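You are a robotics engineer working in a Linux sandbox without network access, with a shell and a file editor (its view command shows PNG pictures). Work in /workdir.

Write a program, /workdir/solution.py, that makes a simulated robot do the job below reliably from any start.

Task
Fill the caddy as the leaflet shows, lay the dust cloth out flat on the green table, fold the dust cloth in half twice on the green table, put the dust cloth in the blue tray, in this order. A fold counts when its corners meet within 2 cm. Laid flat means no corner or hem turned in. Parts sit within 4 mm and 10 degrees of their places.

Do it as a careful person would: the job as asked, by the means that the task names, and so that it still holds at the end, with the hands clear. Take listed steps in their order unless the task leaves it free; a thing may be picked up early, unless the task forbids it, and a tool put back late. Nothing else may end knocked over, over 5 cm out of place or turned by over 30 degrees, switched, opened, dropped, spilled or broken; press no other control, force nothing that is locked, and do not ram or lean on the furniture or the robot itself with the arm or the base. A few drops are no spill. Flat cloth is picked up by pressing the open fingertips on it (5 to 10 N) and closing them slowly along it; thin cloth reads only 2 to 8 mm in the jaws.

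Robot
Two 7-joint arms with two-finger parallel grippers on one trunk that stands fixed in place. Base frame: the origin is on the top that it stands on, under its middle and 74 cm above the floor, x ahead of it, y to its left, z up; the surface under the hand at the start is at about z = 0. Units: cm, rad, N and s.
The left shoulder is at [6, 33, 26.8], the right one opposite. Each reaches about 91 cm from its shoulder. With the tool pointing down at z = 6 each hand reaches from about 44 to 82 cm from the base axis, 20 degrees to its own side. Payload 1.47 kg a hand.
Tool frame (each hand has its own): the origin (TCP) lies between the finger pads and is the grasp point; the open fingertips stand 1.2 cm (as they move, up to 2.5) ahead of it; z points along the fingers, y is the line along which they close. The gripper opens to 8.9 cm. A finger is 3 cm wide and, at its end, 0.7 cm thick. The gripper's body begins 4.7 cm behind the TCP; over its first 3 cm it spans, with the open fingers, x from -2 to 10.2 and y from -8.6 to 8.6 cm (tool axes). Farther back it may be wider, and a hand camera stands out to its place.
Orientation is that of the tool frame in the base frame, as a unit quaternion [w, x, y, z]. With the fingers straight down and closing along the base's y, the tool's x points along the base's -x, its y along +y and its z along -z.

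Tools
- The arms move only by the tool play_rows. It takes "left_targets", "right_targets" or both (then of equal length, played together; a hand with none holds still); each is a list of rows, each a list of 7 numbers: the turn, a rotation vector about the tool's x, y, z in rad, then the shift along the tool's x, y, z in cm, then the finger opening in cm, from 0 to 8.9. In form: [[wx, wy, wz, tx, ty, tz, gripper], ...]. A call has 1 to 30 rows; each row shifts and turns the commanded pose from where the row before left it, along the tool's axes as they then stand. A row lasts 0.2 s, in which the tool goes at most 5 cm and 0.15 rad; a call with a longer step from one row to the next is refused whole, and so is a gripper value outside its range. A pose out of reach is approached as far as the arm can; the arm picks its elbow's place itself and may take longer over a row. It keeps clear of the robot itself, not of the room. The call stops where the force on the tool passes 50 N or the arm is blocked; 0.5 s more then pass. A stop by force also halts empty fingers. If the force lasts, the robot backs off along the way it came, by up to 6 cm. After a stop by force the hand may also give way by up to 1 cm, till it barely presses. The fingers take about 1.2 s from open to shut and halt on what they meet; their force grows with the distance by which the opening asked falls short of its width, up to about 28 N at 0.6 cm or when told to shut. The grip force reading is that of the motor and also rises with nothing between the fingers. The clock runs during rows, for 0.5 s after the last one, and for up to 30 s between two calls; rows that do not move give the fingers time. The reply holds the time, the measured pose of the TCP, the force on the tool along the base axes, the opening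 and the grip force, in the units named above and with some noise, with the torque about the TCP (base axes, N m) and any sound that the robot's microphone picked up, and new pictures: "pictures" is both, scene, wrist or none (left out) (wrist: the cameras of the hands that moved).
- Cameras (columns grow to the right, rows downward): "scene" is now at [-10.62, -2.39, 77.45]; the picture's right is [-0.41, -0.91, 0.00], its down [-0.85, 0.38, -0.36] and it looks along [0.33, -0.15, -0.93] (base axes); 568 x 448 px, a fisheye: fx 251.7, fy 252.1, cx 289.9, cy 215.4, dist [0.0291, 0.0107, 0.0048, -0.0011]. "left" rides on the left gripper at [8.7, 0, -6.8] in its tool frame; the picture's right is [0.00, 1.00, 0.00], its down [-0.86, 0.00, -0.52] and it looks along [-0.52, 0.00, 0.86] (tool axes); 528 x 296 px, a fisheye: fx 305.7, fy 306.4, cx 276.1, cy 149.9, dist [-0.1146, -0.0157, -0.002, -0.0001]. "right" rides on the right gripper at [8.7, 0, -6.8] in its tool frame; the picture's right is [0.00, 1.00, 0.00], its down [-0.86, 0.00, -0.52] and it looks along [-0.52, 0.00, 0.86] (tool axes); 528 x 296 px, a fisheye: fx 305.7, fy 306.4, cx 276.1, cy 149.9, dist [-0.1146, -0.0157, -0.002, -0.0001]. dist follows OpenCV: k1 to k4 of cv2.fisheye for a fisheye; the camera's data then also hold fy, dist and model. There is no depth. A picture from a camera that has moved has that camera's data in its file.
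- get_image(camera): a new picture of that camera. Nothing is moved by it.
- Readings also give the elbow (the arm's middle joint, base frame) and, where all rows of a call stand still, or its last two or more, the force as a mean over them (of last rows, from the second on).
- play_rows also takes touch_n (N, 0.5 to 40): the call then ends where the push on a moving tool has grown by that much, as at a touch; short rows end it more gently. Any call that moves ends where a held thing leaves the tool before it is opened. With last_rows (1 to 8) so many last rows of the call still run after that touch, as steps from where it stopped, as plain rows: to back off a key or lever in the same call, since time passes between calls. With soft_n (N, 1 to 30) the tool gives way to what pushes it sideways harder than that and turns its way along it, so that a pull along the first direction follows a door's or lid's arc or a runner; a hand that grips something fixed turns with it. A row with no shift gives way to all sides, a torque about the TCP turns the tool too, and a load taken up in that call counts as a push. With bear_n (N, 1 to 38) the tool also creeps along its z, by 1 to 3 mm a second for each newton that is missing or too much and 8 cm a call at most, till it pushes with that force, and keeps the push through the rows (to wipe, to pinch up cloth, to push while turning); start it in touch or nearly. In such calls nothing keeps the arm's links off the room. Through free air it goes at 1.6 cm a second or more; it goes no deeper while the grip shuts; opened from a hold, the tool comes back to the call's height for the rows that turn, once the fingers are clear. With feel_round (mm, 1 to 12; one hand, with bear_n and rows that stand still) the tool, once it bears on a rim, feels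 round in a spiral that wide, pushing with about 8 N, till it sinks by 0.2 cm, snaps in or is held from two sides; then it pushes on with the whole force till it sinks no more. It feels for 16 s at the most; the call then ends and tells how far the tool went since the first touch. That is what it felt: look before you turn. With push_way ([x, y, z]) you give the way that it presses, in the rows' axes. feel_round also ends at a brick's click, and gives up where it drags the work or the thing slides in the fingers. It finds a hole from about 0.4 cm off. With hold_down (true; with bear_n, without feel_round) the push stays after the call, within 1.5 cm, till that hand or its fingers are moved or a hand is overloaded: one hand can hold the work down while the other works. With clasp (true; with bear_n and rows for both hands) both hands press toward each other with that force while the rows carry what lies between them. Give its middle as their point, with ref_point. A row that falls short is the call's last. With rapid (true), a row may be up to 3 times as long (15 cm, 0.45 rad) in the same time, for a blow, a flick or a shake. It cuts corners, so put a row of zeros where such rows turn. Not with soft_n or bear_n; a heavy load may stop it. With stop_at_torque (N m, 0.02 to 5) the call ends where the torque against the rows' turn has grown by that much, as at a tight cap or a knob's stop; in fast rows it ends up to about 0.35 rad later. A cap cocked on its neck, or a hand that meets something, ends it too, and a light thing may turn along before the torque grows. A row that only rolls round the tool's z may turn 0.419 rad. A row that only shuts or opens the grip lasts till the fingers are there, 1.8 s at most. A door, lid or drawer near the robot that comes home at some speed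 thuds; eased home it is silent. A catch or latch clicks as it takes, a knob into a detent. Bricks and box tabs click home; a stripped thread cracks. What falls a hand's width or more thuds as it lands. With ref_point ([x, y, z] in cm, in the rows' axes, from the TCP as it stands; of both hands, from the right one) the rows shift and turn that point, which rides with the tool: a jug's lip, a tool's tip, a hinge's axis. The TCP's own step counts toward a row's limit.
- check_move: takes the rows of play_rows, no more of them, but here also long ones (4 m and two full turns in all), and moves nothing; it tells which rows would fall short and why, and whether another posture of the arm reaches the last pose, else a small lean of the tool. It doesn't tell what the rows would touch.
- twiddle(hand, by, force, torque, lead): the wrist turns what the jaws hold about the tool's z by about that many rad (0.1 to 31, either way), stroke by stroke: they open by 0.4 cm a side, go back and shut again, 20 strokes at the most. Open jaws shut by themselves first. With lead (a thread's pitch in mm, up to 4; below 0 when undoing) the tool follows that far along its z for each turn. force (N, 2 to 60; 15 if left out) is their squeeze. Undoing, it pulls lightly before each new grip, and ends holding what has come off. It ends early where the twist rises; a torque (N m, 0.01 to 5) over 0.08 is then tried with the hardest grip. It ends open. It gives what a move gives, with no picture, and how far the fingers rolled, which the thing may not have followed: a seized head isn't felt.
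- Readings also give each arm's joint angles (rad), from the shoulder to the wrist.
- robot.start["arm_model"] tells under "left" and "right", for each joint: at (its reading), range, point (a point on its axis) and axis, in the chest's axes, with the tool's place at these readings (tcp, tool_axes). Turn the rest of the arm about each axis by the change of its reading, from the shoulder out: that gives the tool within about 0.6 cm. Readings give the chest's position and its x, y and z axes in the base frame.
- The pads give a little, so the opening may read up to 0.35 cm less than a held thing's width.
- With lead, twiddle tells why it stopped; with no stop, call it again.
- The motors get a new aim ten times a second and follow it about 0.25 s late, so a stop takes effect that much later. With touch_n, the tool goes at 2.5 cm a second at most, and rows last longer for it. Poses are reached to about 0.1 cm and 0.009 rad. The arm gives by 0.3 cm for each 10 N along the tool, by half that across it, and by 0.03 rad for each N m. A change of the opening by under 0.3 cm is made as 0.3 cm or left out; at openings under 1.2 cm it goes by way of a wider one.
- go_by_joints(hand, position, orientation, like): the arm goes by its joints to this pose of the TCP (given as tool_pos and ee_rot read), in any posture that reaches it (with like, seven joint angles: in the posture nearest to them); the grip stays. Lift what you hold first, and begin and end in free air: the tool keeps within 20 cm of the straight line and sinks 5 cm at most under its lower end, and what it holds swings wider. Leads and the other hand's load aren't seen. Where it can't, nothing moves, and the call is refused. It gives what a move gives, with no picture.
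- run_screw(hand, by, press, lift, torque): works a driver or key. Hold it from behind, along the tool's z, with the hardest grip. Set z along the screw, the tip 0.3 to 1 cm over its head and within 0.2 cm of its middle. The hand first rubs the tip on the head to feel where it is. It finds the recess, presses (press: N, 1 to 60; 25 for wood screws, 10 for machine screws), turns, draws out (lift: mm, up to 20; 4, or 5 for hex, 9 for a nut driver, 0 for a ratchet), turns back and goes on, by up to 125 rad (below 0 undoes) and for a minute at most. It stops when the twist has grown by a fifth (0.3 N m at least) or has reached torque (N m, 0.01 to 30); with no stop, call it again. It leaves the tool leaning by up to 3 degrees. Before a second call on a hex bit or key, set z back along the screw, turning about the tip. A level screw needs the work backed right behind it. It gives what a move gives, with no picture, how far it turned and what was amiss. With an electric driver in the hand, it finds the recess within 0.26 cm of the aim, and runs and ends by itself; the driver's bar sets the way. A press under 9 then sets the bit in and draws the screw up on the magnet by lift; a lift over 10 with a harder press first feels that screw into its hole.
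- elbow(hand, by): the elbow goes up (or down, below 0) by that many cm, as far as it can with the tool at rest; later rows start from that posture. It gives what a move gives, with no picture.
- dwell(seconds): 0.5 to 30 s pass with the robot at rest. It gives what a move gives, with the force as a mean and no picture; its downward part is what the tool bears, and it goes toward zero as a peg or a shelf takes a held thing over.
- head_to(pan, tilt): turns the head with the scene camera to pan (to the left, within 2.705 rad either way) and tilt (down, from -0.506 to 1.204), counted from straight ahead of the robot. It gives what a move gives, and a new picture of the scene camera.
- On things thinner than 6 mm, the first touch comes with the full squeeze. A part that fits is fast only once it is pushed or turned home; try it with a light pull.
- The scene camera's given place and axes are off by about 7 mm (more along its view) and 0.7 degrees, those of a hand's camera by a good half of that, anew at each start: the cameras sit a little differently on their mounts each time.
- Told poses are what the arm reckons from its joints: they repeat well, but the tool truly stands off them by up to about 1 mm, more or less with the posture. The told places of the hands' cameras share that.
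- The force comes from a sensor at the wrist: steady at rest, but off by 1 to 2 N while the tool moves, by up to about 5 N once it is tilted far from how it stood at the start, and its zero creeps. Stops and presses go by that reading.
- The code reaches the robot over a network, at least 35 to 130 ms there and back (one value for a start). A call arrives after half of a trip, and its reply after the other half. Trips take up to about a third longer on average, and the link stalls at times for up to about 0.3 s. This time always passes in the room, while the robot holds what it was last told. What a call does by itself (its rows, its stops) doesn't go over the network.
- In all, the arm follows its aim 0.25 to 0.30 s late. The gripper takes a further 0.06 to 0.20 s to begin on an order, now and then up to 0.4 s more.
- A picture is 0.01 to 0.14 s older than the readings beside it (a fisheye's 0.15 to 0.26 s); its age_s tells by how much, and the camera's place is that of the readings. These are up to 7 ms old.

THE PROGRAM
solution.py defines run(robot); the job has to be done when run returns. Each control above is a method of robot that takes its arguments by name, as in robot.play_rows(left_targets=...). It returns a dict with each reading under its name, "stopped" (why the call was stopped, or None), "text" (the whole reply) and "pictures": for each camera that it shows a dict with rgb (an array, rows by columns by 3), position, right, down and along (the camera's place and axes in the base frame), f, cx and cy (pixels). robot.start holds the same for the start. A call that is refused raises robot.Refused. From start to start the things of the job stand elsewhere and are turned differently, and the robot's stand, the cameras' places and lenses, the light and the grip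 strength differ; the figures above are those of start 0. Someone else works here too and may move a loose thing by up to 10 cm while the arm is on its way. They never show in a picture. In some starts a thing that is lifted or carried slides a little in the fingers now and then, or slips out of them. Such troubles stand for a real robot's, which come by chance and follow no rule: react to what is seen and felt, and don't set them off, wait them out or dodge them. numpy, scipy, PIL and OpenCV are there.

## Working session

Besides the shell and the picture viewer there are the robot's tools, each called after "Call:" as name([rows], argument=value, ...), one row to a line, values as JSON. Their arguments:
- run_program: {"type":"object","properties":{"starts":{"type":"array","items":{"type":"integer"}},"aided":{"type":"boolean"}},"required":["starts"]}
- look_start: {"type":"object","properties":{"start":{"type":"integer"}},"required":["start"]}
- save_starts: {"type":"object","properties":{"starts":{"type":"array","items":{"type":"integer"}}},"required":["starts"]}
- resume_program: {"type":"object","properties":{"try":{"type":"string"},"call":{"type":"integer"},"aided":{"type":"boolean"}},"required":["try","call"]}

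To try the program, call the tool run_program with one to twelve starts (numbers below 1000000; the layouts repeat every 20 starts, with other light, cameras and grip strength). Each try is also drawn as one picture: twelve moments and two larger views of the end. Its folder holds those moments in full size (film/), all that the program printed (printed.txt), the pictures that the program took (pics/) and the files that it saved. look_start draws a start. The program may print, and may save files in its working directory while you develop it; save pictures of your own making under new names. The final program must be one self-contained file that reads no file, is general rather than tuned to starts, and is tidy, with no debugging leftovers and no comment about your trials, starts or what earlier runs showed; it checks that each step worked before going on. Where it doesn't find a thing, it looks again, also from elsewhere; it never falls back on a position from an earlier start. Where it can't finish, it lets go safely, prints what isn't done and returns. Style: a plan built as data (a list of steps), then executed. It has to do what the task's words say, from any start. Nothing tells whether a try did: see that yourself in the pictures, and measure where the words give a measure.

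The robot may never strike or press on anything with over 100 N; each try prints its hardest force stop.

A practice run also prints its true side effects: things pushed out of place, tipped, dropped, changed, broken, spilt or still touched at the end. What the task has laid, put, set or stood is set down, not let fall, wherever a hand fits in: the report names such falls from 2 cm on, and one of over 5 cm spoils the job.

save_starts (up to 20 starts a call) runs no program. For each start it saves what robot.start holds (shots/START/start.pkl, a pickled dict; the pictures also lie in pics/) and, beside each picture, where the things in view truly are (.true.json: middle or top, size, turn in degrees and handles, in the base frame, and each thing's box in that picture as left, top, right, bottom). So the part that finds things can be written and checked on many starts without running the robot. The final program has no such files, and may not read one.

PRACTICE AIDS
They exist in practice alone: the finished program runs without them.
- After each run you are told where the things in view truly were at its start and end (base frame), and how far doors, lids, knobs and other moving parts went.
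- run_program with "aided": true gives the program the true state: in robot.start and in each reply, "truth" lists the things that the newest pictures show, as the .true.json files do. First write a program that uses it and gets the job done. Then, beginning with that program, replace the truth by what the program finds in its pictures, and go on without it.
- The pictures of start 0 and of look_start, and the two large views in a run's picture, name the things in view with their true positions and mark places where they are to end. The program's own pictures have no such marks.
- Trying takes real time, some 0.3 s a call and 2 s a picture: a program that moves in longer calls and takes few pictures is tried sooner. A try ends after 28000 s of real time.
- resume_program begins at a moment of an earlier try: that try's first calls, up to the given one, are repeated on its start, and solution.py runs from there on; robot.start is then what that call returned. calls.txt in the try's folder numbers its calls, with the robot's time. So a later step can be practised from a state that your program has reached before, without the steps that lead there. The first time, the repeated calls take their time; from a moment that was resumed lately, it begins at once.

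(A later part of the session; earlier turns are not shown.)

View /workdir/my/a.png

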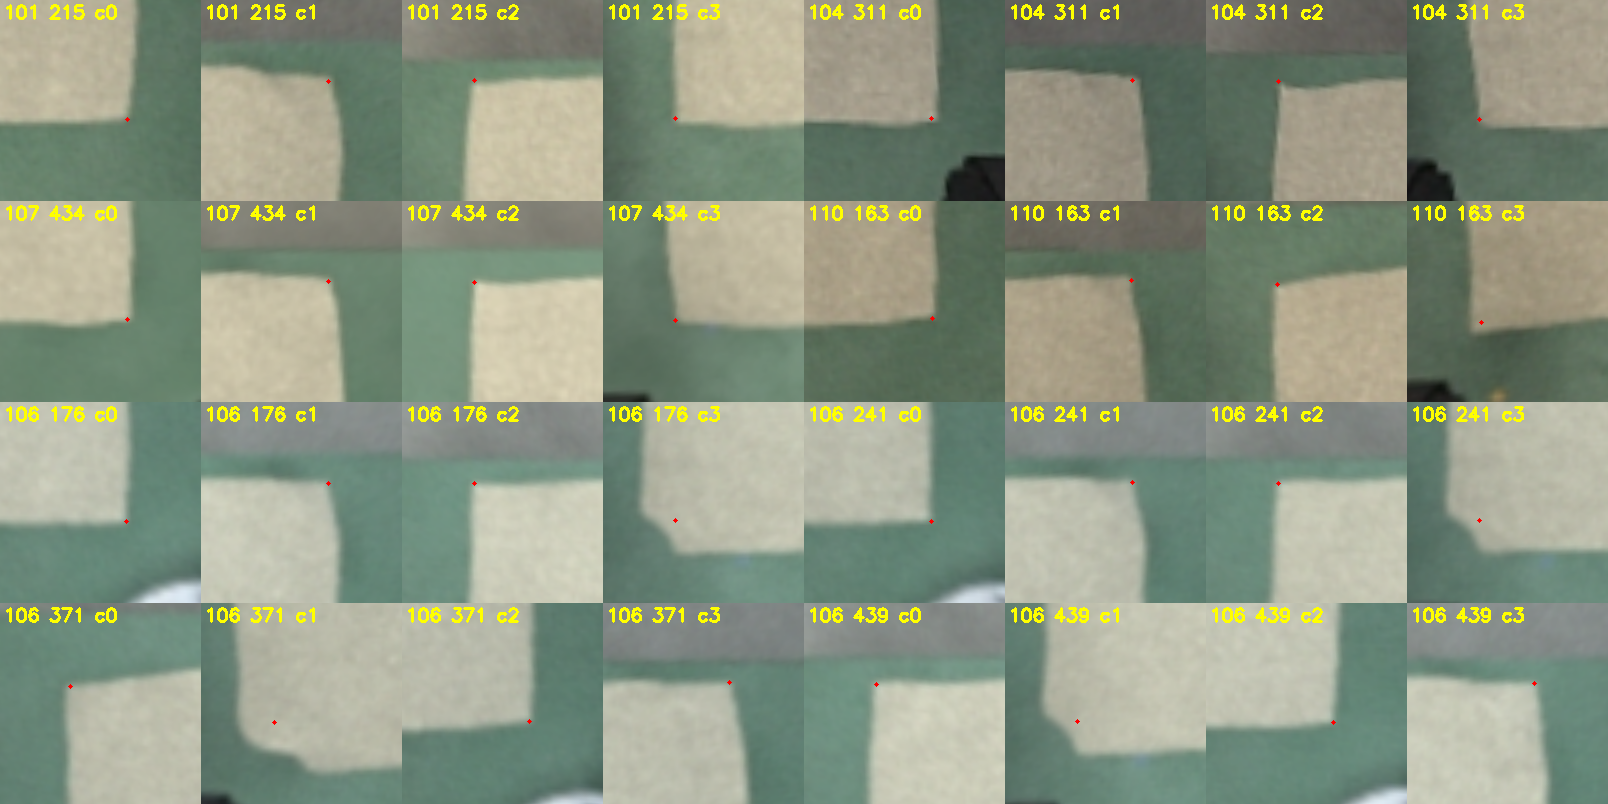

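```bash
cd /workdir && wc -l src/*.py && cat src/f_cloth.py src/g_spread.py
```

```text
  323 src/a_base.py
  187 src/b_parts.py
  124 src/c_arms.py
  335 src/d_caddy.py
  133 src/e_tray.py
  292 src/f_cloth.py
  191 src/g_spread.py
  117 src/h_fold.py
   53 src/i_plan.py
 1755 total


# ---------------------------------------------------------------- seeing the cloth

LONG, SHORT = 44.5, 31.0
HALO = 0.7  # by so much the cloth looks larger than it is


def cloth_cells(view, points, table):
    """At which of a table of points cloth is seen: warmer than the table, but neither wood nor a white arm."""
    rgb = cv2.GaussianBlur(view.colours(points), (0, 0), 0.8)
    (red, yellow), (table_red, table_yellow) = tints(rgb), table
    with np.errstate(invalid='ignore'):
        return (red - table_red > 0.12) & (np.abs(yellow - table_yellow - 0.02) < 0.13) & (rgb[..., 1] > 45)


def outline_of(cells, grid):
    """The outline of the largest patch of cells, counter-clockwise in steps of 2 mm, or None."""
    cells = cv2.morphologyEx(cells.astype(np.uint8), cv2.MORPH_CLOSE, np.ones((3, 3)))
    contours = cv2.findContours(cells, cv2.RETR_EXTERNAL, cv2.CHAIN_APPROX_NONE)[0]
    largest = max(contours, key=cv2.contourArea, default=None)
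    if largest is None or cv2.contourArea(largest) * grid.cell ** 2 < 12:
        return None
    points = largest[:, 0, ::-1] * grid.cell + grid.origin
    if cv2.contourArea(points.astype(np.float32), oriented=True) < 0:
        points = points[::-1]
    points = gaussian_filter1d(points, 1.0, axis=0, mode='wrap')
    along = np.concatenate([[0], np.cumsum(norm(np.diff(points, axis=0)))])
    return np.stack([np.interp(np.arange(0, along[-1], 0.2), along, points[:, i]) for i in (0, 1)], 1)


def tips_of(outline):
    """The points that stick out of an outline: (how much like a corner, place, outward heading), best first."""
    def wedge(reach):
        back, ahead = np.roll(outline, reach, 0) - outline, np.roll(outline, -reach, 0) - outline
        return np.degrees(np.arctan2(cross(ahead, back), (ahead * back).sum(1))) % 360, back, ahead

    angles = np.array([wedge(reach)[0] for reach in (6, 12, 20)])
    _, back, ahead = wedge(15)
    sharpness = angles.mean(0)
    tips = []
    for i in np.flatnonzero(sharpness < 140):
        if sharpness[i] <= np.take(sharpness, range(i - 10, i + 11), mode='wrap').min():
            likeness = 1 - np.abs(angles[:, i] - (98, 90, 88)).mean() / 45
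            tips.append((likeness, outline[i], heading(-back[i] / norm(back[i]) - ahead[i] / norm(ahead[i]))))
    return sorted(tips, key=lambda tip: -tip[0])


def is_covered(view, tip, outward):
    """Whether the hem of another layer shows, as a dark line, across the cloth behind a tip."""
    back, across = np.meshgrid(np.arange(4, 15, 0.08), np.linspace(-2.5, 2.5, 40), indexing='ij')
    for turn in range(40, 141, 2):
        xy = tip - back[..., None] * unit(outward) + across[..., None] * unit(outward + turn)
        light = np.log(view.colours(np.insert(xy, 2, 0.4, axis=-1))[..., 1] + 6)
        if np.nan_to_num(np.median(gaussian_filter1d(light, 1.5, axis=0, order=2), 1)).max() > 0.008:
            return True
    return False


def area(outline):
    return cv2.contourArea(outline.astype(np.float32))


def farthest(outline, way):
    return outline[np.argmax(outline @ unit(way))]


class Sheet:
    """The rectangle that an outline comes nearest to.

    Its way is the heading of the sides that run outward; its flaw is how far the outline strays from it,
    not counting specks on the table that touch the cloth.
    """

    def __init__(self, outline):
        self.outline = outline
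        self.way = nearest(cv2.minAreaRect(outline.astype(np.float32))[2], 0, 90)
        for _ in range(2):
            local = np.stack([outline @ unit(self.way), outline @ unit(self.way + 90)], 1)
            low, high = local.min(0), local.max(0)
            side = np.argmin(np.hstack([local - low, high - local]), 1)
            slopes = [np.polyfit(local[side == i, 1 - i % 2], local[side == i, i % 2], 1)[0] * (1 if i % 2 else -1)
                      for i in range(4) if np.sum(side == i) > 10]
            self.way += math.degrees(np.median(slopes))
        local = np.stack([outline @ unit(self.way), outline @ unit(self.way + 90)], 1)
        near, right, far, left = (np.median(local[side == i, i % 2]) if np.any(side == i) else 0 for i in range(4))
        self.middle = unit(self.way) * (near + far) / 2 + unit(self.way + 90) * (right + left) / 2
        self.depth, self.width = far - near - HALO, left - right - HALO
        outside = np.max(np.hstack([(near, right) - local, local - (far, left)]), 1)
        self.flaw = np.abs(grey_opening(outside, 15, mode='wrap')).max()

    def point(self, out, across):
        return self.middle + unit(self.way) * out + unit(self.way + 90) * across

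    def measures(self, depth, width, slack, flaw):
        return abs(self.depth - depth) < slack and abs(self.width - width) < slack and self.flaw < flaw


# ---------------------------------------------------------------- handling the cloth

PINCH_OPENING, PINCH_INSETS, PINCH_FORCE = 5.6, (3.6, 4.1, 4.7), 8.5


class Cloth:
    """Looking at the cloth, pinching it and dragging it."""

    def __init__(self, arms, caddy, tray):
        self.arms, self.caddy, self.tray = arms, caddy, tray
        self.outward = {LEFT: 0.0, RIGHT: 0.0}
        self.view, self.table_tints, self.handled = None, {}, False

    @property
    def edge(self):
        return self.tray.far_edge

    @property
    def centre(self):
        """The y of the middle of the free part of the table, between the tray and the caddy."""
        caddy_side = self.caddy.where[1] + np.abs(frame(self.caddy.where)[1, :2]) @ CADDY_HALF
        return float(np.clip((self.tray.where[1] - TRAY_HALF[0] + caddy_side + 5) / 2, -7.5, 2))

    def cells(self, camera, grid, z=0.3, margin=0.6):
        """The cells of the table on which a camera now sees cloth."""
        x, y = np.moveaxis(grid.xy, -1, 0)
        on_table = (x > 6) & (x < self.edge - margin) & (y < self.tray.left_edge - 2)
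        self.view = self.arms.look(camera)
        if camera not in self.table_tints:
            self.table_tints[camera] = table_tint(self.view)
        return cloth_cells(self.view, grid.points(z), self.table_tints[camera]) & on_table

    def overview(self):
        """The outline as the head shows it, without the sliver of floor that it may place on the table's edge."""
        grid = Grid(6, 60, -60, 48, 0.25)
        cells = self.cells('scene', grid, margin=1.5).astype(np.uint8)
        brink = grid.xy[..., 0] > self.edge - 3.5
        cells[brink] = cv2.morphologyEx(cells, cv2.MORPH_OPEN, np.ones((9, 1)), borderValue=0)[brink]
        outline = outline_of(cells, grid)
        if outline is None:
            raise Trouble('the cloth is not in view')
        return outline

    def from_above(self, hand, xy, z, height=0.3):
        """The outline as a hand's camera shows it from above a place."""
        self.arms.go(self.arms.raised(14, hand), {hand: pose((max(xy[0] + 0.3 * (32 - z), 28), xy[1]), z, 180, (21, 0))},
                     opening={hand: WIDE_OPEN}, rest=1)
        grid = Grid.around(xy, min(0.8 * z, 32), 0.12)
        outline = outline_of(self.cells(hand, grid, height), grid)
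        if outline is None:
            raise Trouble('the cloth is not where it was')
        return outline

    def aside(self, *hands):
        raised = {hand: pose(p, p[2], p[3], p[4:] / 2) for hand, p in self.arms.raised(20, *hands).items()}
        self.arms.go(raised, {hand: ASIDE[hand] for hand in hands})

    def room(self, p):
        """The least gap between a pinching hand and the things on the table."""
        points = to_base(p, hand_outline(PINCH_OPENING))
        return min(self.caddy.room(points), gap_to_box(points, self.tray.where, TRAY_HALF, TRAY_TOP).min())

    def pinch_pose(self, hand, tip, outward, later=None, inset=PINCH_INSETS[0]):
        """The pose for pinching a tip along its heading; with later, one that can then be turned to that heading."""
        xy = tip - unit(outward) * inset
        middle = azimuth(hand, xy) + 180

        def strain(p):
            turned = 0 if later is None else abs(p[3] + nearest(later - outward, 0) - 180)
            return max(abs(p[3] - middle), turned) + 200 * (self.room(p) < 1)

        return min((pose(xy, 3.2, nearest(outward + turn, middle)) for turn in (-90, 90)), key=strain)

    def can_pinch(self, hand, tip, outward):
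        p = self.pinch_pose(hand, tip, outward)
        return 21 < norm(p[:2] - SHOULDER[hand]) < 69 and norm(p[:2]) > 17 and self.room(p) > 1

    def holds(self, hand):
        return self.arms.opening[hand] == 0 and self.arms.width(hand) > 0.08

    def squeeze(self, poses):
        """Press open fingers on the cloth and close them slowly; whether all of them then hold it."""
        arms = self.arms
        arms.go({hand: at_height(p, 9) for hand, p in poses.items()}, {hand: at_height(p, 6.5) for hand, p in poses.items()},
                rest=2)
        unloaded = np.mean([arms.force(hand)[2] for hand in poses])
        arms.move(poses, step=0.5, touch_n=6)
        openings = [PINCH_OPENING] * 2 + list(np.linspace(PINCH_OPENING, 0, 7))
        arms.opening.update({hand: 0 for hand in poses})
        arms.play({hand: [[0] * 6 + [float(opening)] for opening in openings] for hand in poses},
                  bear_n=float(PINCH_FORCE + np.clip(unloaded, -2, 2)))
        return min(map(arms.width, poses)) > 0.195

    def look_at_tip(self, hand, tip, outward, later=None):
        """The place and the heading of a tip as seen from close by, or None if it is gone."""
        arms = self.arms
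        if not self.can_pinch(hand, tip, outward):
            return None
        hover = at_height(self.pinch_pose(hand, tip, outward, later), 13)
        arms.go(arms.raised(13, hand), {hand: at_height(hover, np.clip(arms.pose(hand)[2], 13, 20))}, {hand: hover},
                opening={hand: PINCH_OPENING}, rest=1)
        grid = Grid.around(tip, 14, 0.12)
        outline = outline_of(self.cells(hand, grid), grid)
        if outline is None or norm(outline - tip).min() > 3:
            return None
        tips = [t for t in tips_of(outline) if norm(t[1] - tip) < 4.5 and abs(nearest(t[2] - outward, 0)) < 60]
        if tips:
            return max(tips, key=lambda t: t[0] - norm(t[1] - tip) / 4)[1:]
        return farthest(outline[norm(outline - tip) < 3.5], outward), outward

    def pinch_tip(self, hand, tip, outward, later=None):
        """Pinch a tip of the cloth; False if it is gone or won't be caught."""
        for inset in PINCH_INSETS:
            seen = self.look_at_tip(hand, tip, outward, later)
            if seen is None:
                break
            tip, outward = seen
            low = self.pinch_pose(hand, tip, outward, later, inset)
            self.outward[hand] = outward - low[3]
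            if self.squeeze({hand: low}):
                return True
            self.let_go(hand)
        return False

    def let_go(self, *hands):
        self.arms.fingers({hand: PINCH_OPENING for hand in hands})
        self.arms.move(self.arms.raised(14, *hands))

    def drag(self, starts, goals, yaws):
        """Press the closed fingers of both hands on the cloth and slide it over the table."""
        arms = self.arms

        def at(places, z):
            return {hand: upright(hand, places[hand], z, yaws[hand]) for hand in SIDE}

        arms.go(arms.raised(12, LEFT, RIGHT), at(starts, 10), at(starts, 2.4), opening={LEFT: 0, RIGHT: 0})
        arms.move(at(starts, 0.6), step=0.5, touch_n=4)
        arms.move(opening={LEFT: 0, RIGHT: 0}, rest=3, bear_n=4)
        pressed = {hand: to_base(arms.pose(hand), UP * -2.6)[2] for hand in SIDE}
        arms.move({hand: upright(hand, goals[hand], pressed[hand], yaws[hand]) for hand in SIDE}, step=0.6, bear_n=4)
        arms.go(arms.raised(5, LEFT, RIGHT), arms.raised(14, LEFT, RIGHT), step=2.5)

    def take_up(self):
        """Pinch the cloth; gives the hand that holds it.

        A heap is taken by a tip.  Once handled, the cloth may be folded, and only falls open if taken by its middle.
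        """
        for attempt in range(3 * self.handled, 8):
            middle = self.overview().mean(0)
            hand = RIGHT if middle[1] < 5 else LEFT
            self.aside(OTHER[hand])
            outline = self.from_above(hand, middle, 30)
            tips = [tip[1:] for tip in tips_of(outline) if self.can_pinch(hand, *tip[1:])]
            if tips and attempt < 3:
                caught = self.pinch_tip(hand, *tips[attempt % len(tips)])
            else:
                self.arms.fingers({hand: PINCH_OPENING})
                caught = self.squeeze({hand: upright(hand, outline.mean(0), 0.6, 180 + 40 * (attempt % 3 - 1))})
            if caught:
                self.handled = True
                return hand
            self.let_go(hand)
            self.aside(hand)
        raise Trouble('the cloth could not be pinched')

    def set_down(self):
        """Put down what the hands still hold of the cloth, on the free part of the table, and take them aside."""
        arms = self.arms
        arms.fingers(dict(arms.opening), rest=3)
        holder = next((hand for hand in (RIGHT, LEFT) if self.holds(hand)), None)
        for hand in SIDE:
            if hand != holder:
                self.let_go(hand)
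                self.aside(hand)
        if holder is not None:
            over = easy_pose(holder, (34, -12), 48)
            arms.move(arms.raised(30, holder), {holder: over}, {holder: at_height(over, 7)}, step=3)
            self.let_go(holder)
            self.aside(holder)

    def make_room(self):
        """Get the cloth off the tray, if it has fallen there, and slide the tray aside."""
        self.set_down()
        for _ in range(3):
            self.tray.locate()
            self.aside(LEFT)
            outline = np.insert(self.overview(), 2, 0, axis=1)
            if gap_to_box(outline, self.tray.where, TRAY_HALF, TRAY_TOP).min() > -0.5:
                self.tray.slide_aside()
                self.aside(LEFT)
                return
            self.take_up()
            self.set_down()
        raise Trouble('the cloth could not be got off the tray')


# ---------------------------------------------------------------- laying the cloth flat

DIAGONAL_SPAN, EDGE_SPAN = 52.0, 38.5
DIP, TOP_OF_THE_VIEW = 7.0, 22.0


def lowest_change(high, low, xy, way):
    """The ray to the lowest point that the cloth comes to between two level views of a place, or None."""
    def upright_plane(places):
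        return np.concatenate([xy + places[..., 1:] * unit(way + 90), places[..., :1]], -1)

    grid = Grid(-2, 36, -17, 17, 0.15)
    gain = np.median((high.rgb + 1) / (low.rgb + 1))
    old, new = (np.minimum(np.nan_to_num(view.colours(upright_plane(grid.xy))) * factor, 235 * min(gain, 1))
                for view, factor in ((high, 1), (low, gain)))
    old, new = (cv2.GaussianBlur(colours, (0, 0), 1.0) for colours in (old, new))
    outline = outline_of((norm(new - old) > 0.2 * high.rgb.mean()) & (redness(new) > -10), grid)
    if outline is None:
        return None
    return low.place, upright_plane(outline[outline[:, 0] < outline[:, 0].min() + 0.3].mean(0)) - low.place


class Spreader:
    """Finds the corners of the cloth by letting it hang, and lays it out by those of a long edge."""

    def __init__(self, cloth):
        self.cloth, self.arms = cloth, cloth.arms
        self.span, self.outward, self.changer = None, 90, RIGHT

    def apart(self, x, z, span=None):
        """Both hands with their corners pointing outward, as far as the wrists allow."""
        poses = {}
        for hand, side in SIDE.items():
            xy = (x, self.cloth.centre + side * (span or self.span - 1) / 2)
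            tip, middle = self.cloth.outward[hand], azimuth(hand, xy) + 180
            yaw = 180 + side * 90 if tip is None else nearest(side * self.outward - tip, 180)
            poses[hand] = upright(hand, xy, z, np.clip(yaw, middle - 135, middle + 135))
        return poses

    def stretch(self, x, z, outward, least, most):
        """Hold the cloth up between the hands and draw them apart till it is taut; False if one of them loses it."""
        arms = self.arms
        self.outward = outward
        if arms.move(arms.raised(16, LEFT, RIGHT), self.apart(x, z, least), step=3, rest=1):
            arms.move(self.apart(x, z, most), step=0.5, touch_n=2.5)
            self.span = norm((arms.pose(LEFT) - arms.pose(RIGHT))[:2])
            return all(map(self.cloth.holds, SIDE))
        return False

    def find_lowest(self, hand, plumb):
        """The lowest point of the hanging cloth, seen from two sides as it is let down and lifted again.

        Also tells whether the two views agree; if not, only the height means something.
        """
        arms, holder = self.arms, OTHER[hand]
        heights, rays = [arms.pose(holder), shifted(arms.pose(holder), z=-DIP)], []
        for way, order in ((180 + SIDE[hand] * 45, 1), (180 + SIDE[hand] * 95, -1)):
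            arms.go({hand: pose(plumb - unit(way) * 18, 23, way, unit(way) * 52)}, opening={hand: WIDE_OPEN}, rest=2)
            views = [arms.look(hand)]
            arms.go({holder: heights[::order][1]}, step=1.5, rest=3)
            views.append(arms.look(hand))
            rays.append(lowest_change(*views[::order], plumb, way))
        if all(rays):
            tip, miss = meeting_point(rays)
            if miss < 1.2 and norm(tip[:2] - plumb) < 15 and tip[2] < TOP_OF_THE_VIEW:
                return tip + UP * DIP, True
        return np.append(plumb, min([sum(ray)[2] for ray in rays if ray], default=TOP_OF_THE_VIEW + 8) + DIP), False

    def catch_lowest(self, holder, top):
        """Let the cloth hang from one hand; the other takes its lowest point, which is a corner, by its faces."""
        arms, cloth, hand = self.arms, self.cloth, OTHER[holder]
        plumb, side = np.array([cloth.edge - 15, cloth.centre]), SIDE[hand]
        out = azimuth(holder, plumb)
        arms.go(arms.raised(30, holder))
        for twist, turn in ((70, 80), (35, 80), (100, 60), (55, 55), (85, 80), (20, 70)):
            arms.go({holder: fingertips(plumb, top, out + 180 + side * twist, unit(out) * 55)}, step=3.5)
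            tip, sure = self.find_lowest(hand, plumb)
            if not cloth.holds(holder):
                break
            lift = np.clip(19 - tip[2], 36 - top, 66 - top)
            top += lift
            if not sure:
                continue
            way = 180 + side * turn
            grip = pose(tip[:2] + unit(way) * 0.5, max(tip[2] + lift + 2.6, 14), way, unit(way) * 80)
            arms.go({hand: shifted(grip, unit(way) * -13), holder: shifted(arms.pose(holder), z=lift)}, step=3)
            arms.go({hand: grip}, step=2)
            arms.fingers({hand: 0})
            if cloth.holds(hand):
                cloth.outward[hand] = None
                arms.go({hand: shifted(grip, (0, side * 8), 4),
                         holder: pose(plumb - (2, side * 13), grip[2] + 14, 180 + side * 20)}, step=3)
                return
            arms.go({hand: shifted(grip, unit(way) * -14)}, opening={hand: WIDE_OPEN})
        raise Trouble('the hanging corner of the cloth could not be caught')

    def change_over(self):
        """Laid down by its diagonal, the cloth shows two flaps; one hand changes over to the tip of the upper one.

        Gives the hand that keeps its corner.
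        """
        arms, cloth = self.arms, self.cloth
        arms.go(self.apart(22, 28), self.apart(19, 25), step=2, rest=3)
        arms.go(self.apart(26, 19), self.apart(cloth.edge - 5, 4), step=2, rest=1)
        tips = {hand: (tip, outward) for _, tip, outward in reversed(tips_of(cloth.overview())) for hand in SIDE
                if tip[0] < cloth.edge - 16 and abs(norm(tip - arms.pose(OTHER[hand])[:2]) - 41) < 5}
        hand = next(iter(tips)) if len(tips) == 1 else self.changer
        keeper = self.changer = OTHER[hand]
        cloth.let_go(hand)
        if hand in tips:
            arms.go({keeper: shifted(arms.pose(keeper), (-2, -SIDE[keeper] * 5), 1)}, step=2)
            seen = cloth.look_at_tip(hand, *tips[hand], SIDE[hand] * 135)
            if seen is not None and not is_covered(cloth.view, *seen) and cloth.pinch_tip(hand, *seen, SIDE[hand] * 135):
                self.changer = hand
        return keeper

    def take_long_edge(self):
        """Pass the cloth from corner to corner till the hands hold its diagonal, and from that get to a long edge."""
        arms, cloth = self.arms, self.cloth
        holder, too_short = cloth.take_up(), 0
        for attempt in range(8):
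            self.catch_lowest(holder, 66 if attempt else 62)
            holder = OTHER[holder]
            if attempt and self.stretch(34, 28, 90, 34, DIAGONAL_SPAN):
                if self.span < DIAGONAL_SPAN - 4:
                    too_short += 1
                else:
                    holder = self.change_over()
                    if cloth.holds(OTHER[holder]) and self.stretch(40, 32, 135, 28, 46) and abs(self.span - EDGE_SPAN - 1) < 5:
                        return
            if all(map(cloth.holds, SIDE)):
                arms.go(self.apart(34, 28, 25), step=3)
            elif not cloth.holds(holder):
                holder = OTHER[holder]
            if too_short == 3 or not cloth.holds(holder):
                break
            cloth.let_go(OTHER[holder])
            cloth.aside(OTHER[holder])
        raise Trouble('the hands did not get to the ends of a long edge')

    def lay_inward(self):
        """Draw the hanging cloth in over the table's edge, which smooths its free corners."""
        edge = self.cloth.edge
        self.arms.go(self.apart(edge + 6, 32), self.apart(edge + 6, 9), step=3, rest=2)
        self.arms.go(self.apart(edge - 4, 5.5), self.apart(edge - 26, 2.5), self.apart(edge - 30, 0.6), step=2)
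        self.cloth.let_go(LEFT, RIGHT)

    def lay_outward(self):
        """Take the cloth by its far corners and lay it anew; let go beyond the table's edge, they fall open."""
        arms, cloth = self.arms, self.cloth
        cloth.aside(LEFT, RIGHT)
        outline = cloth.overview()
        if area(outline) < 0.72 * LONG * SHORT or abs(norm(farthest(outline, 45) - farthest(outline, -45)) - LONG) > 4:
            raise Trouble('the cloth has not come open')
        for hand, side in SIDE.items():
            if not any(cloth.pinch_tip(hand, farthest(cloth.overview(), side * 45), side * 45) for _ in range(2)):
                raise Trouble('a far corner of the cloth could not be pinched')
        if not self.stretch(40, 32, 45, 28, 46) or abs(self.span - EDGE_SPAN) > 4.5:
            raise Trouble('the hands do not hold a long edge of the cloth')
        arms.go(self.apart(18, 32.5), step=3, rest=4)
        arms.go(self.apart(20, 28.5), self.apart(28, 21.5), self.apart(46, 4.5), self.apart(cloth.edge + 2.5, 1.4), step=2)
        cloth.let_go(LEFT, RIGHT)

    def smooth(self):
        """Drag the cloth in by its near corners till it lies square and wholly on the table."""
        cloth = self.cloth
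        self.arms.go(self.arms.raised(14, RIGHT), {RIGHT: pose((44, -34), 26, 180)})
        outline = cloth.from_above(LEFT, (cloth.edge - 16, cloth.centre), 47)
        starts = {hand: farthest(outline, side * 135) - unit(side * 135) * 3.2 for hand, side in SIDE.items()}
        span = norm(starts[LEFT] - starts[RIGHT])
        goals = {hand: (cloth.edge - SHORT, cloth.centre + side * (span / 2 + 0.1)) for hand, side in SIDE.items()}
        self.arms.go({LEFT: upright(LEFT, starts[LEFT], 16, 135)})
        cloth.drag(starts, goals, {LEFT: 135, RIGHT: 225})

    def is_flat(self):
        cloth = self.cloth
        cloth.aside(RIGHT)
        return Sheet(cloth.from_above(LEFT, (cloth.edge - 17, cloth.centre), 47)).measures(SHORT, LONG, 1.0, 1.05)

    def lay_flat(self):
        self.take_long_edge()
        self.lay_inward()
        for _ in range(3):
            if self.is_flat():
                return
            self.lay_outward()
            self.smooth()
        if not self.is_flat():
            raise Trouble('the cloth does not lie flat')
```

```bash
cd /workdir && cat src/h_fold.py src/i_plan.py
```

```text
# ---------------------------------------------------------------- folding and stowing the cloth
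# A path lists, for the lower fingertips of both hands: how far along, height, pitch and opening.

FIRST_FOLD = [(14, 18, -20, 0), (-3, 2.5, -35, 0), (-5, 1, -38, 0)]
FIRST_RELEASE = [(-8.6, 1.4, -38, 4), (-12.5, 8, -30, 4)]
UNDER_THE_EDGE = [(3.8, 1, 30, 8.5), (3.8, -3.8, 36, 8.5), (0.3, -3.8, 40, 8.5)]
LIFT_THE_FLAP = [(0.7, -2, 40, 7), (0.5, -0.8, 40, 5.5), (0.1, 0.2, 40, 4)]
ON_TWO_LAYERS, ON_FOUR_LAYERS = (0, 0.4), (-0.3, 0.7)
OFF_THE_TABLE = [(3, 4, 25, 0), (5, 18, 8, 0), (6, 31, 0, 0)]
BACK_OVER_THE_EDGE = [(6, 20, 0, 0), (-8, 15, -8, 0), (-28.3, 9.5, -8, 0), (-20.8, 11.5, 0, 0)]
SECOND_FOLD = [(-7.6, 6.3, 35, 0), (-2.6, 1.6, 35, 0)]
SECOND_RELEASE = [(-0.6, 1.7, 35, 2.5), (3.4, 3, 22, 2.5), (3.4, 10, 10, 2.5)]
INTO_THE_TRAY = [(-3, 18.5, 25, 0), (-3, 14, 25, 0), (5, 11.5, 25, 0), (11, 5.3, 28, 0), (13.8, 2.5, 30, 0)]
TRAY_RELEASE = [(15, 2.2, 35, 5), (19.5, 1.8, 20, 5), (20.7, 6, 10, 5), (20.7, 14, 0, 5)]
GRIP_SPAN = 17.9


class Folder:
    """Folds the flat cloth with both hands and carries it to the tray."""

    def __init__(self, cloth):
        self.cloth, self.arms, self.tray = cloth, cloth.arms, cloth.tray
        self.sheet = None

    def along(self, path, origin, way, span=GRIP_SPAN):
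        return [(side_by_side(origin + unit(way) * out, z, way, span, pitch, opening), opening)
                for out, z, pitch, opening in path]

    def inspect(self, xy, z, depth, width, slack, flaw, height=0.4):
        """Measure the cloth from above; it has to be a rectangle of this size."""
        self.cloth.aside(RIGHT)
        self.sheet = Sheet(self.cloth.from_above(LEFT, xy, z, height))
        if not self.sheet.measures(depth, width, slack, flaw):
            raise Trouble('the edges of the cloth do not meet')

    def fold_once(self):
        """Pinch the cloth at both ends of its middle line, lift it so that it hangs doubled, and lay it down."""
        arms, cloth = self.arms, self.cloth
        self.inspect((cloth.edge - 17, cloth.centre), 47, SHORT, LONG, 1.2, 1.3, 0.2)
        span = self.sheet.depth - 4.6
        pinches = side_by_side(self.sheet.middle, 0.6, self.sheet.way - 90, span)
        arms.go({LEFT: at_height(pinches[LEFT], 16)}, {hand: at_height(p, 14) for hand, p in pinches.items()},
                opening={LEFT: PINCH_OPENING, RIGHT: PINCH_OPENING})
        if not cloth.squeeze(pinches):
            raise Trouble('the middle of the cloth could not be pinched')
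        origin = np.array([cloth.edge - 1.5 - SHORT / 2, 0])
        arms.go(arms.raised(20, LEFT, RIGHT), side_by_side(origin + (0, -26), 22.5, -90, span, -20), step=2.5, rest=4)
        arms.go(*self.along(FIRST_FOLD, origin, -90, span), step=2, rest=1)
        arms.move(*self.along(FIRST_RELEASE, origin, -90, span), step=0.8)
        self.inspect(origin + (0, -4), 32, SHORT, LONG / 2 - 0.2, 0.7, 0.75)

    def drag_to_edge(self, overhang):
        """Slide the folded cloth till its far end stands a little over the edge, where fingers can get under it."""
        sheet, cloth = self.sheet, self.cloth
        starts = {hand: sheet.point(sheet.depth / 2 - 6, side * GRIP_SPAN / 2) for hand, side in SIDE.items()}
        goals = {hand: (cloth.edge + overhang - 6, side * GRIP_SPAN / 2) for hand, side in SIDE.items()}
        self.arms.go({LEFT: upright(LEFT, starts[LEFT] + (0, 4), 16, 270)}, {RIGHT: upright(RIGHT, starts[RIGHT] - (0, 8), 14, 270)})
        cloth.drag(starts, goals, {LEFT: 270, RIGHT: 270})

    def grip_at_edge(self, place, least):
        """Lift the overhanging flap with the lower fingers and close on it, anew if a layer stands across the jaws."""
        arms, brink = self.arms, np.array([self.cloth.edge, 0])
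        arms.go(side_by_side(brink + (2, 0), 8, 0, GRIP_SPAN, 30, 8.5), opening={LEFT: 8.5, RIGHT: 8.5})
        arms.move(*self.along(UNDER_THE_EDGE, brink, 0), step=1, touch_n=8)
        arms.move(*self.along(LIFT_THE_FLAP, brink, 0), step=0.6)
        for higher in (0, 0, 0.5, 1.0):
            arms.move(*self.along([(place[0], place[1] + higher, 40, opening) for opening in (2.5, 0)], brink, 0), step=0.6, rest=2)
            if max(map(arms.width, SIDE)) < 1:
                break
        if min(map(arms.width, SIDE)) < least:
            raise Trouble('the fingers did not get all the layers of the cloth')

    def free_end(self):
        """The middle of the far end of the half that lies on the table, and its outward heading."""
        grid = Grid(self.cloth.edge - 11, self.cloth.edge, -18, 18, 0.1)
        outline = outline_of(self.cloth.cells(LEFT, grid) | self.cloth.cells(RIGHT, grid), grid)
        if outline is None:
            raise Trouble('the free end of the cloth is not in view')
        end = Sheet(outline)
        if abs(end.width - LONG / 2) > 1.5 or outline[:, 0].max() > self.cloth.edge - 1:
            raise Trouble('the free end of the cloth is out of place')
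        return end.point(end.depth / 2, 0), end.way

    def fold_again(self):
        """Grip one end by its faces, lay the cloth so that the other is the far one, and bring the first onto it."""
        arms, brink = self.arms, np.array([self.cloth.edge, 0])
        self.drag_to_edge(2.0)
        self.grip_at_edge(ON_TWO_LAYERS, 0.22)
        arms.go(*self.along(OFF_THE_TABLE, brink, 0), step=2, rest=3)
        arms.go(*self.along(BACK_OVER_THE_EDGE, brink, 0), step=1.5, rest=1)
        end, way = self.free_end()
        arms.go(*self.along(SECOND_FOLD, end, way), step=1.5)
        arms.move(*self.along(SECOND_RELEASE, end, way), step=0.6)
        self.inspect(end - (SHORT / 4, 0), 24, SHORT / 2 - 0.5, LONG / 2 - 0.2, 0.7, 0.9, 0.8)

    def stow(self):
        """Bring the tray up to the folded cloth, carry the cloth over by its open end and trail it in."""
        arms, tray = self.arms, self.tray
        self.drag_to_edge(2.7)
        self.cloth.aside(RIGHT)
        tray.slide_to_packet()
        arms.go({LEFT: pose((48, 16), 20, 270), RIGHT: pose((48, -16), 20, 270)})
        self.grip_at_edge(ON_FOUR_LAYERS, 0.35)
        way = nearest(tray.where[3], 90, 180) - 180
        wall = tray.where[:2] - unit(way) * (TRAY_HALF[0] - TRAY_WALL)
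        turning = [((self.cloth.edge - 2, 0), 6, 0, 35), ((46, 0), 20, 0, 25), ((40, 8), 20, -30, 25), ((36, 18), 20, -60, 25),
                   (wall + unit(way) * 8, 19, way, 25)]
        arms.go(*[side_by_side(xy, z, heading_there, GRIP_SPAN, pitch) for xy, z, heading_there, pitch in turning], step=2.5)
        arms.go(*self.along(INTO_THE_TRAY, wall, way), step=1.5)
        arms.move(*self.along(TRAY_RELEASE, wall, way), step=0.8)
        arms.go({LEFT: shifted(arms.pose(LEFT), (4, 4), 4), RIGHT: shifted(arms.pose(RIGHT), (0, -16), 4)})
        self.inspect(tray.where[:2], 26, LONG / 2 - 0.6, SHORT / 2 - 0.8, 0.8, 1.1, 1.2)
        outline = np.insert(self.sheet.outline, 2, 0, axis=1)
        if gap_to_box(outline, tray.where, TRAY_HALF, TRAY_TOP).max() > 0:
            raise Trouble('the cloth is not wholly in the tray')


# ---------------------------------------------------------------- the plan

FRESH_STARTS = 10


def plan(arms, caddy, tray, cloth):
    """The steps of the job: what is to be done, how, and the step to go back to if it does not come off."""
    spreader, folder = Spreader(cloth), Folder(cloth)
    anew = 'make room for the cloth'
    return [
        ('measure the caddy', caddy.calibrate, None),
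        *[(f'put the {name} in the caddy', lambda name=name: caddy.stow(name), None) for name in PARTS],
        ('take the right hand aside', lambda: cloth.aside(RIGHT), None),
        ('measure the tray and the table', tray.measure, None),
        (anew, cloth.make_room, None),
        ('lay the cloth flat', spreader.lay_flat, anew),
        ('fold the cloth in half', folder.fold_once, anew),
        ('fold the cloth in half again', folder.fold_again, anew),
        ('put the cloth in the tray', folder.stow, anew),
        ('slide the tray back to its place', tray.slide_home, None),
        ('take the hands clear', lambda: cloth.aside(LEFT, RIGHT), None),
    ]


def run(robot):
    def attempt(name, action):
        try:
            action()
            return True
        except (Trouble, robot.Refused) as trouble:
            print(f'Could not {name}: {trouble}.')
            return False

    arms = Arms(robot)
    caddy, tray = Caddy(arms), Tray(arms)
    cloth = Cloth(arms, caddy, tray)
    steps = plan(arms, caddy, tray, cloth)
    names = [name for name, _, _ in steps]
    index, fresh_starts = 0, FRESH_STARTS
    while index < len(steps):
        name, action, back_to = steps[index]
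        if attempt(name, action):
            index += 1
        elif fresh_starts:
            index, fresh_starts = names.index(back_to or name), fresh_starts - 1
        else:
            attempt('put down what the hands hold', cloth.set_down)
            undone = names[index:-2] + [name for name, action, _ in steps[-2:] if not attempt(name, action)]
            print('Not done:', '; '.join(undone) or 'nothing')
            return
    print('The job is done.')
```

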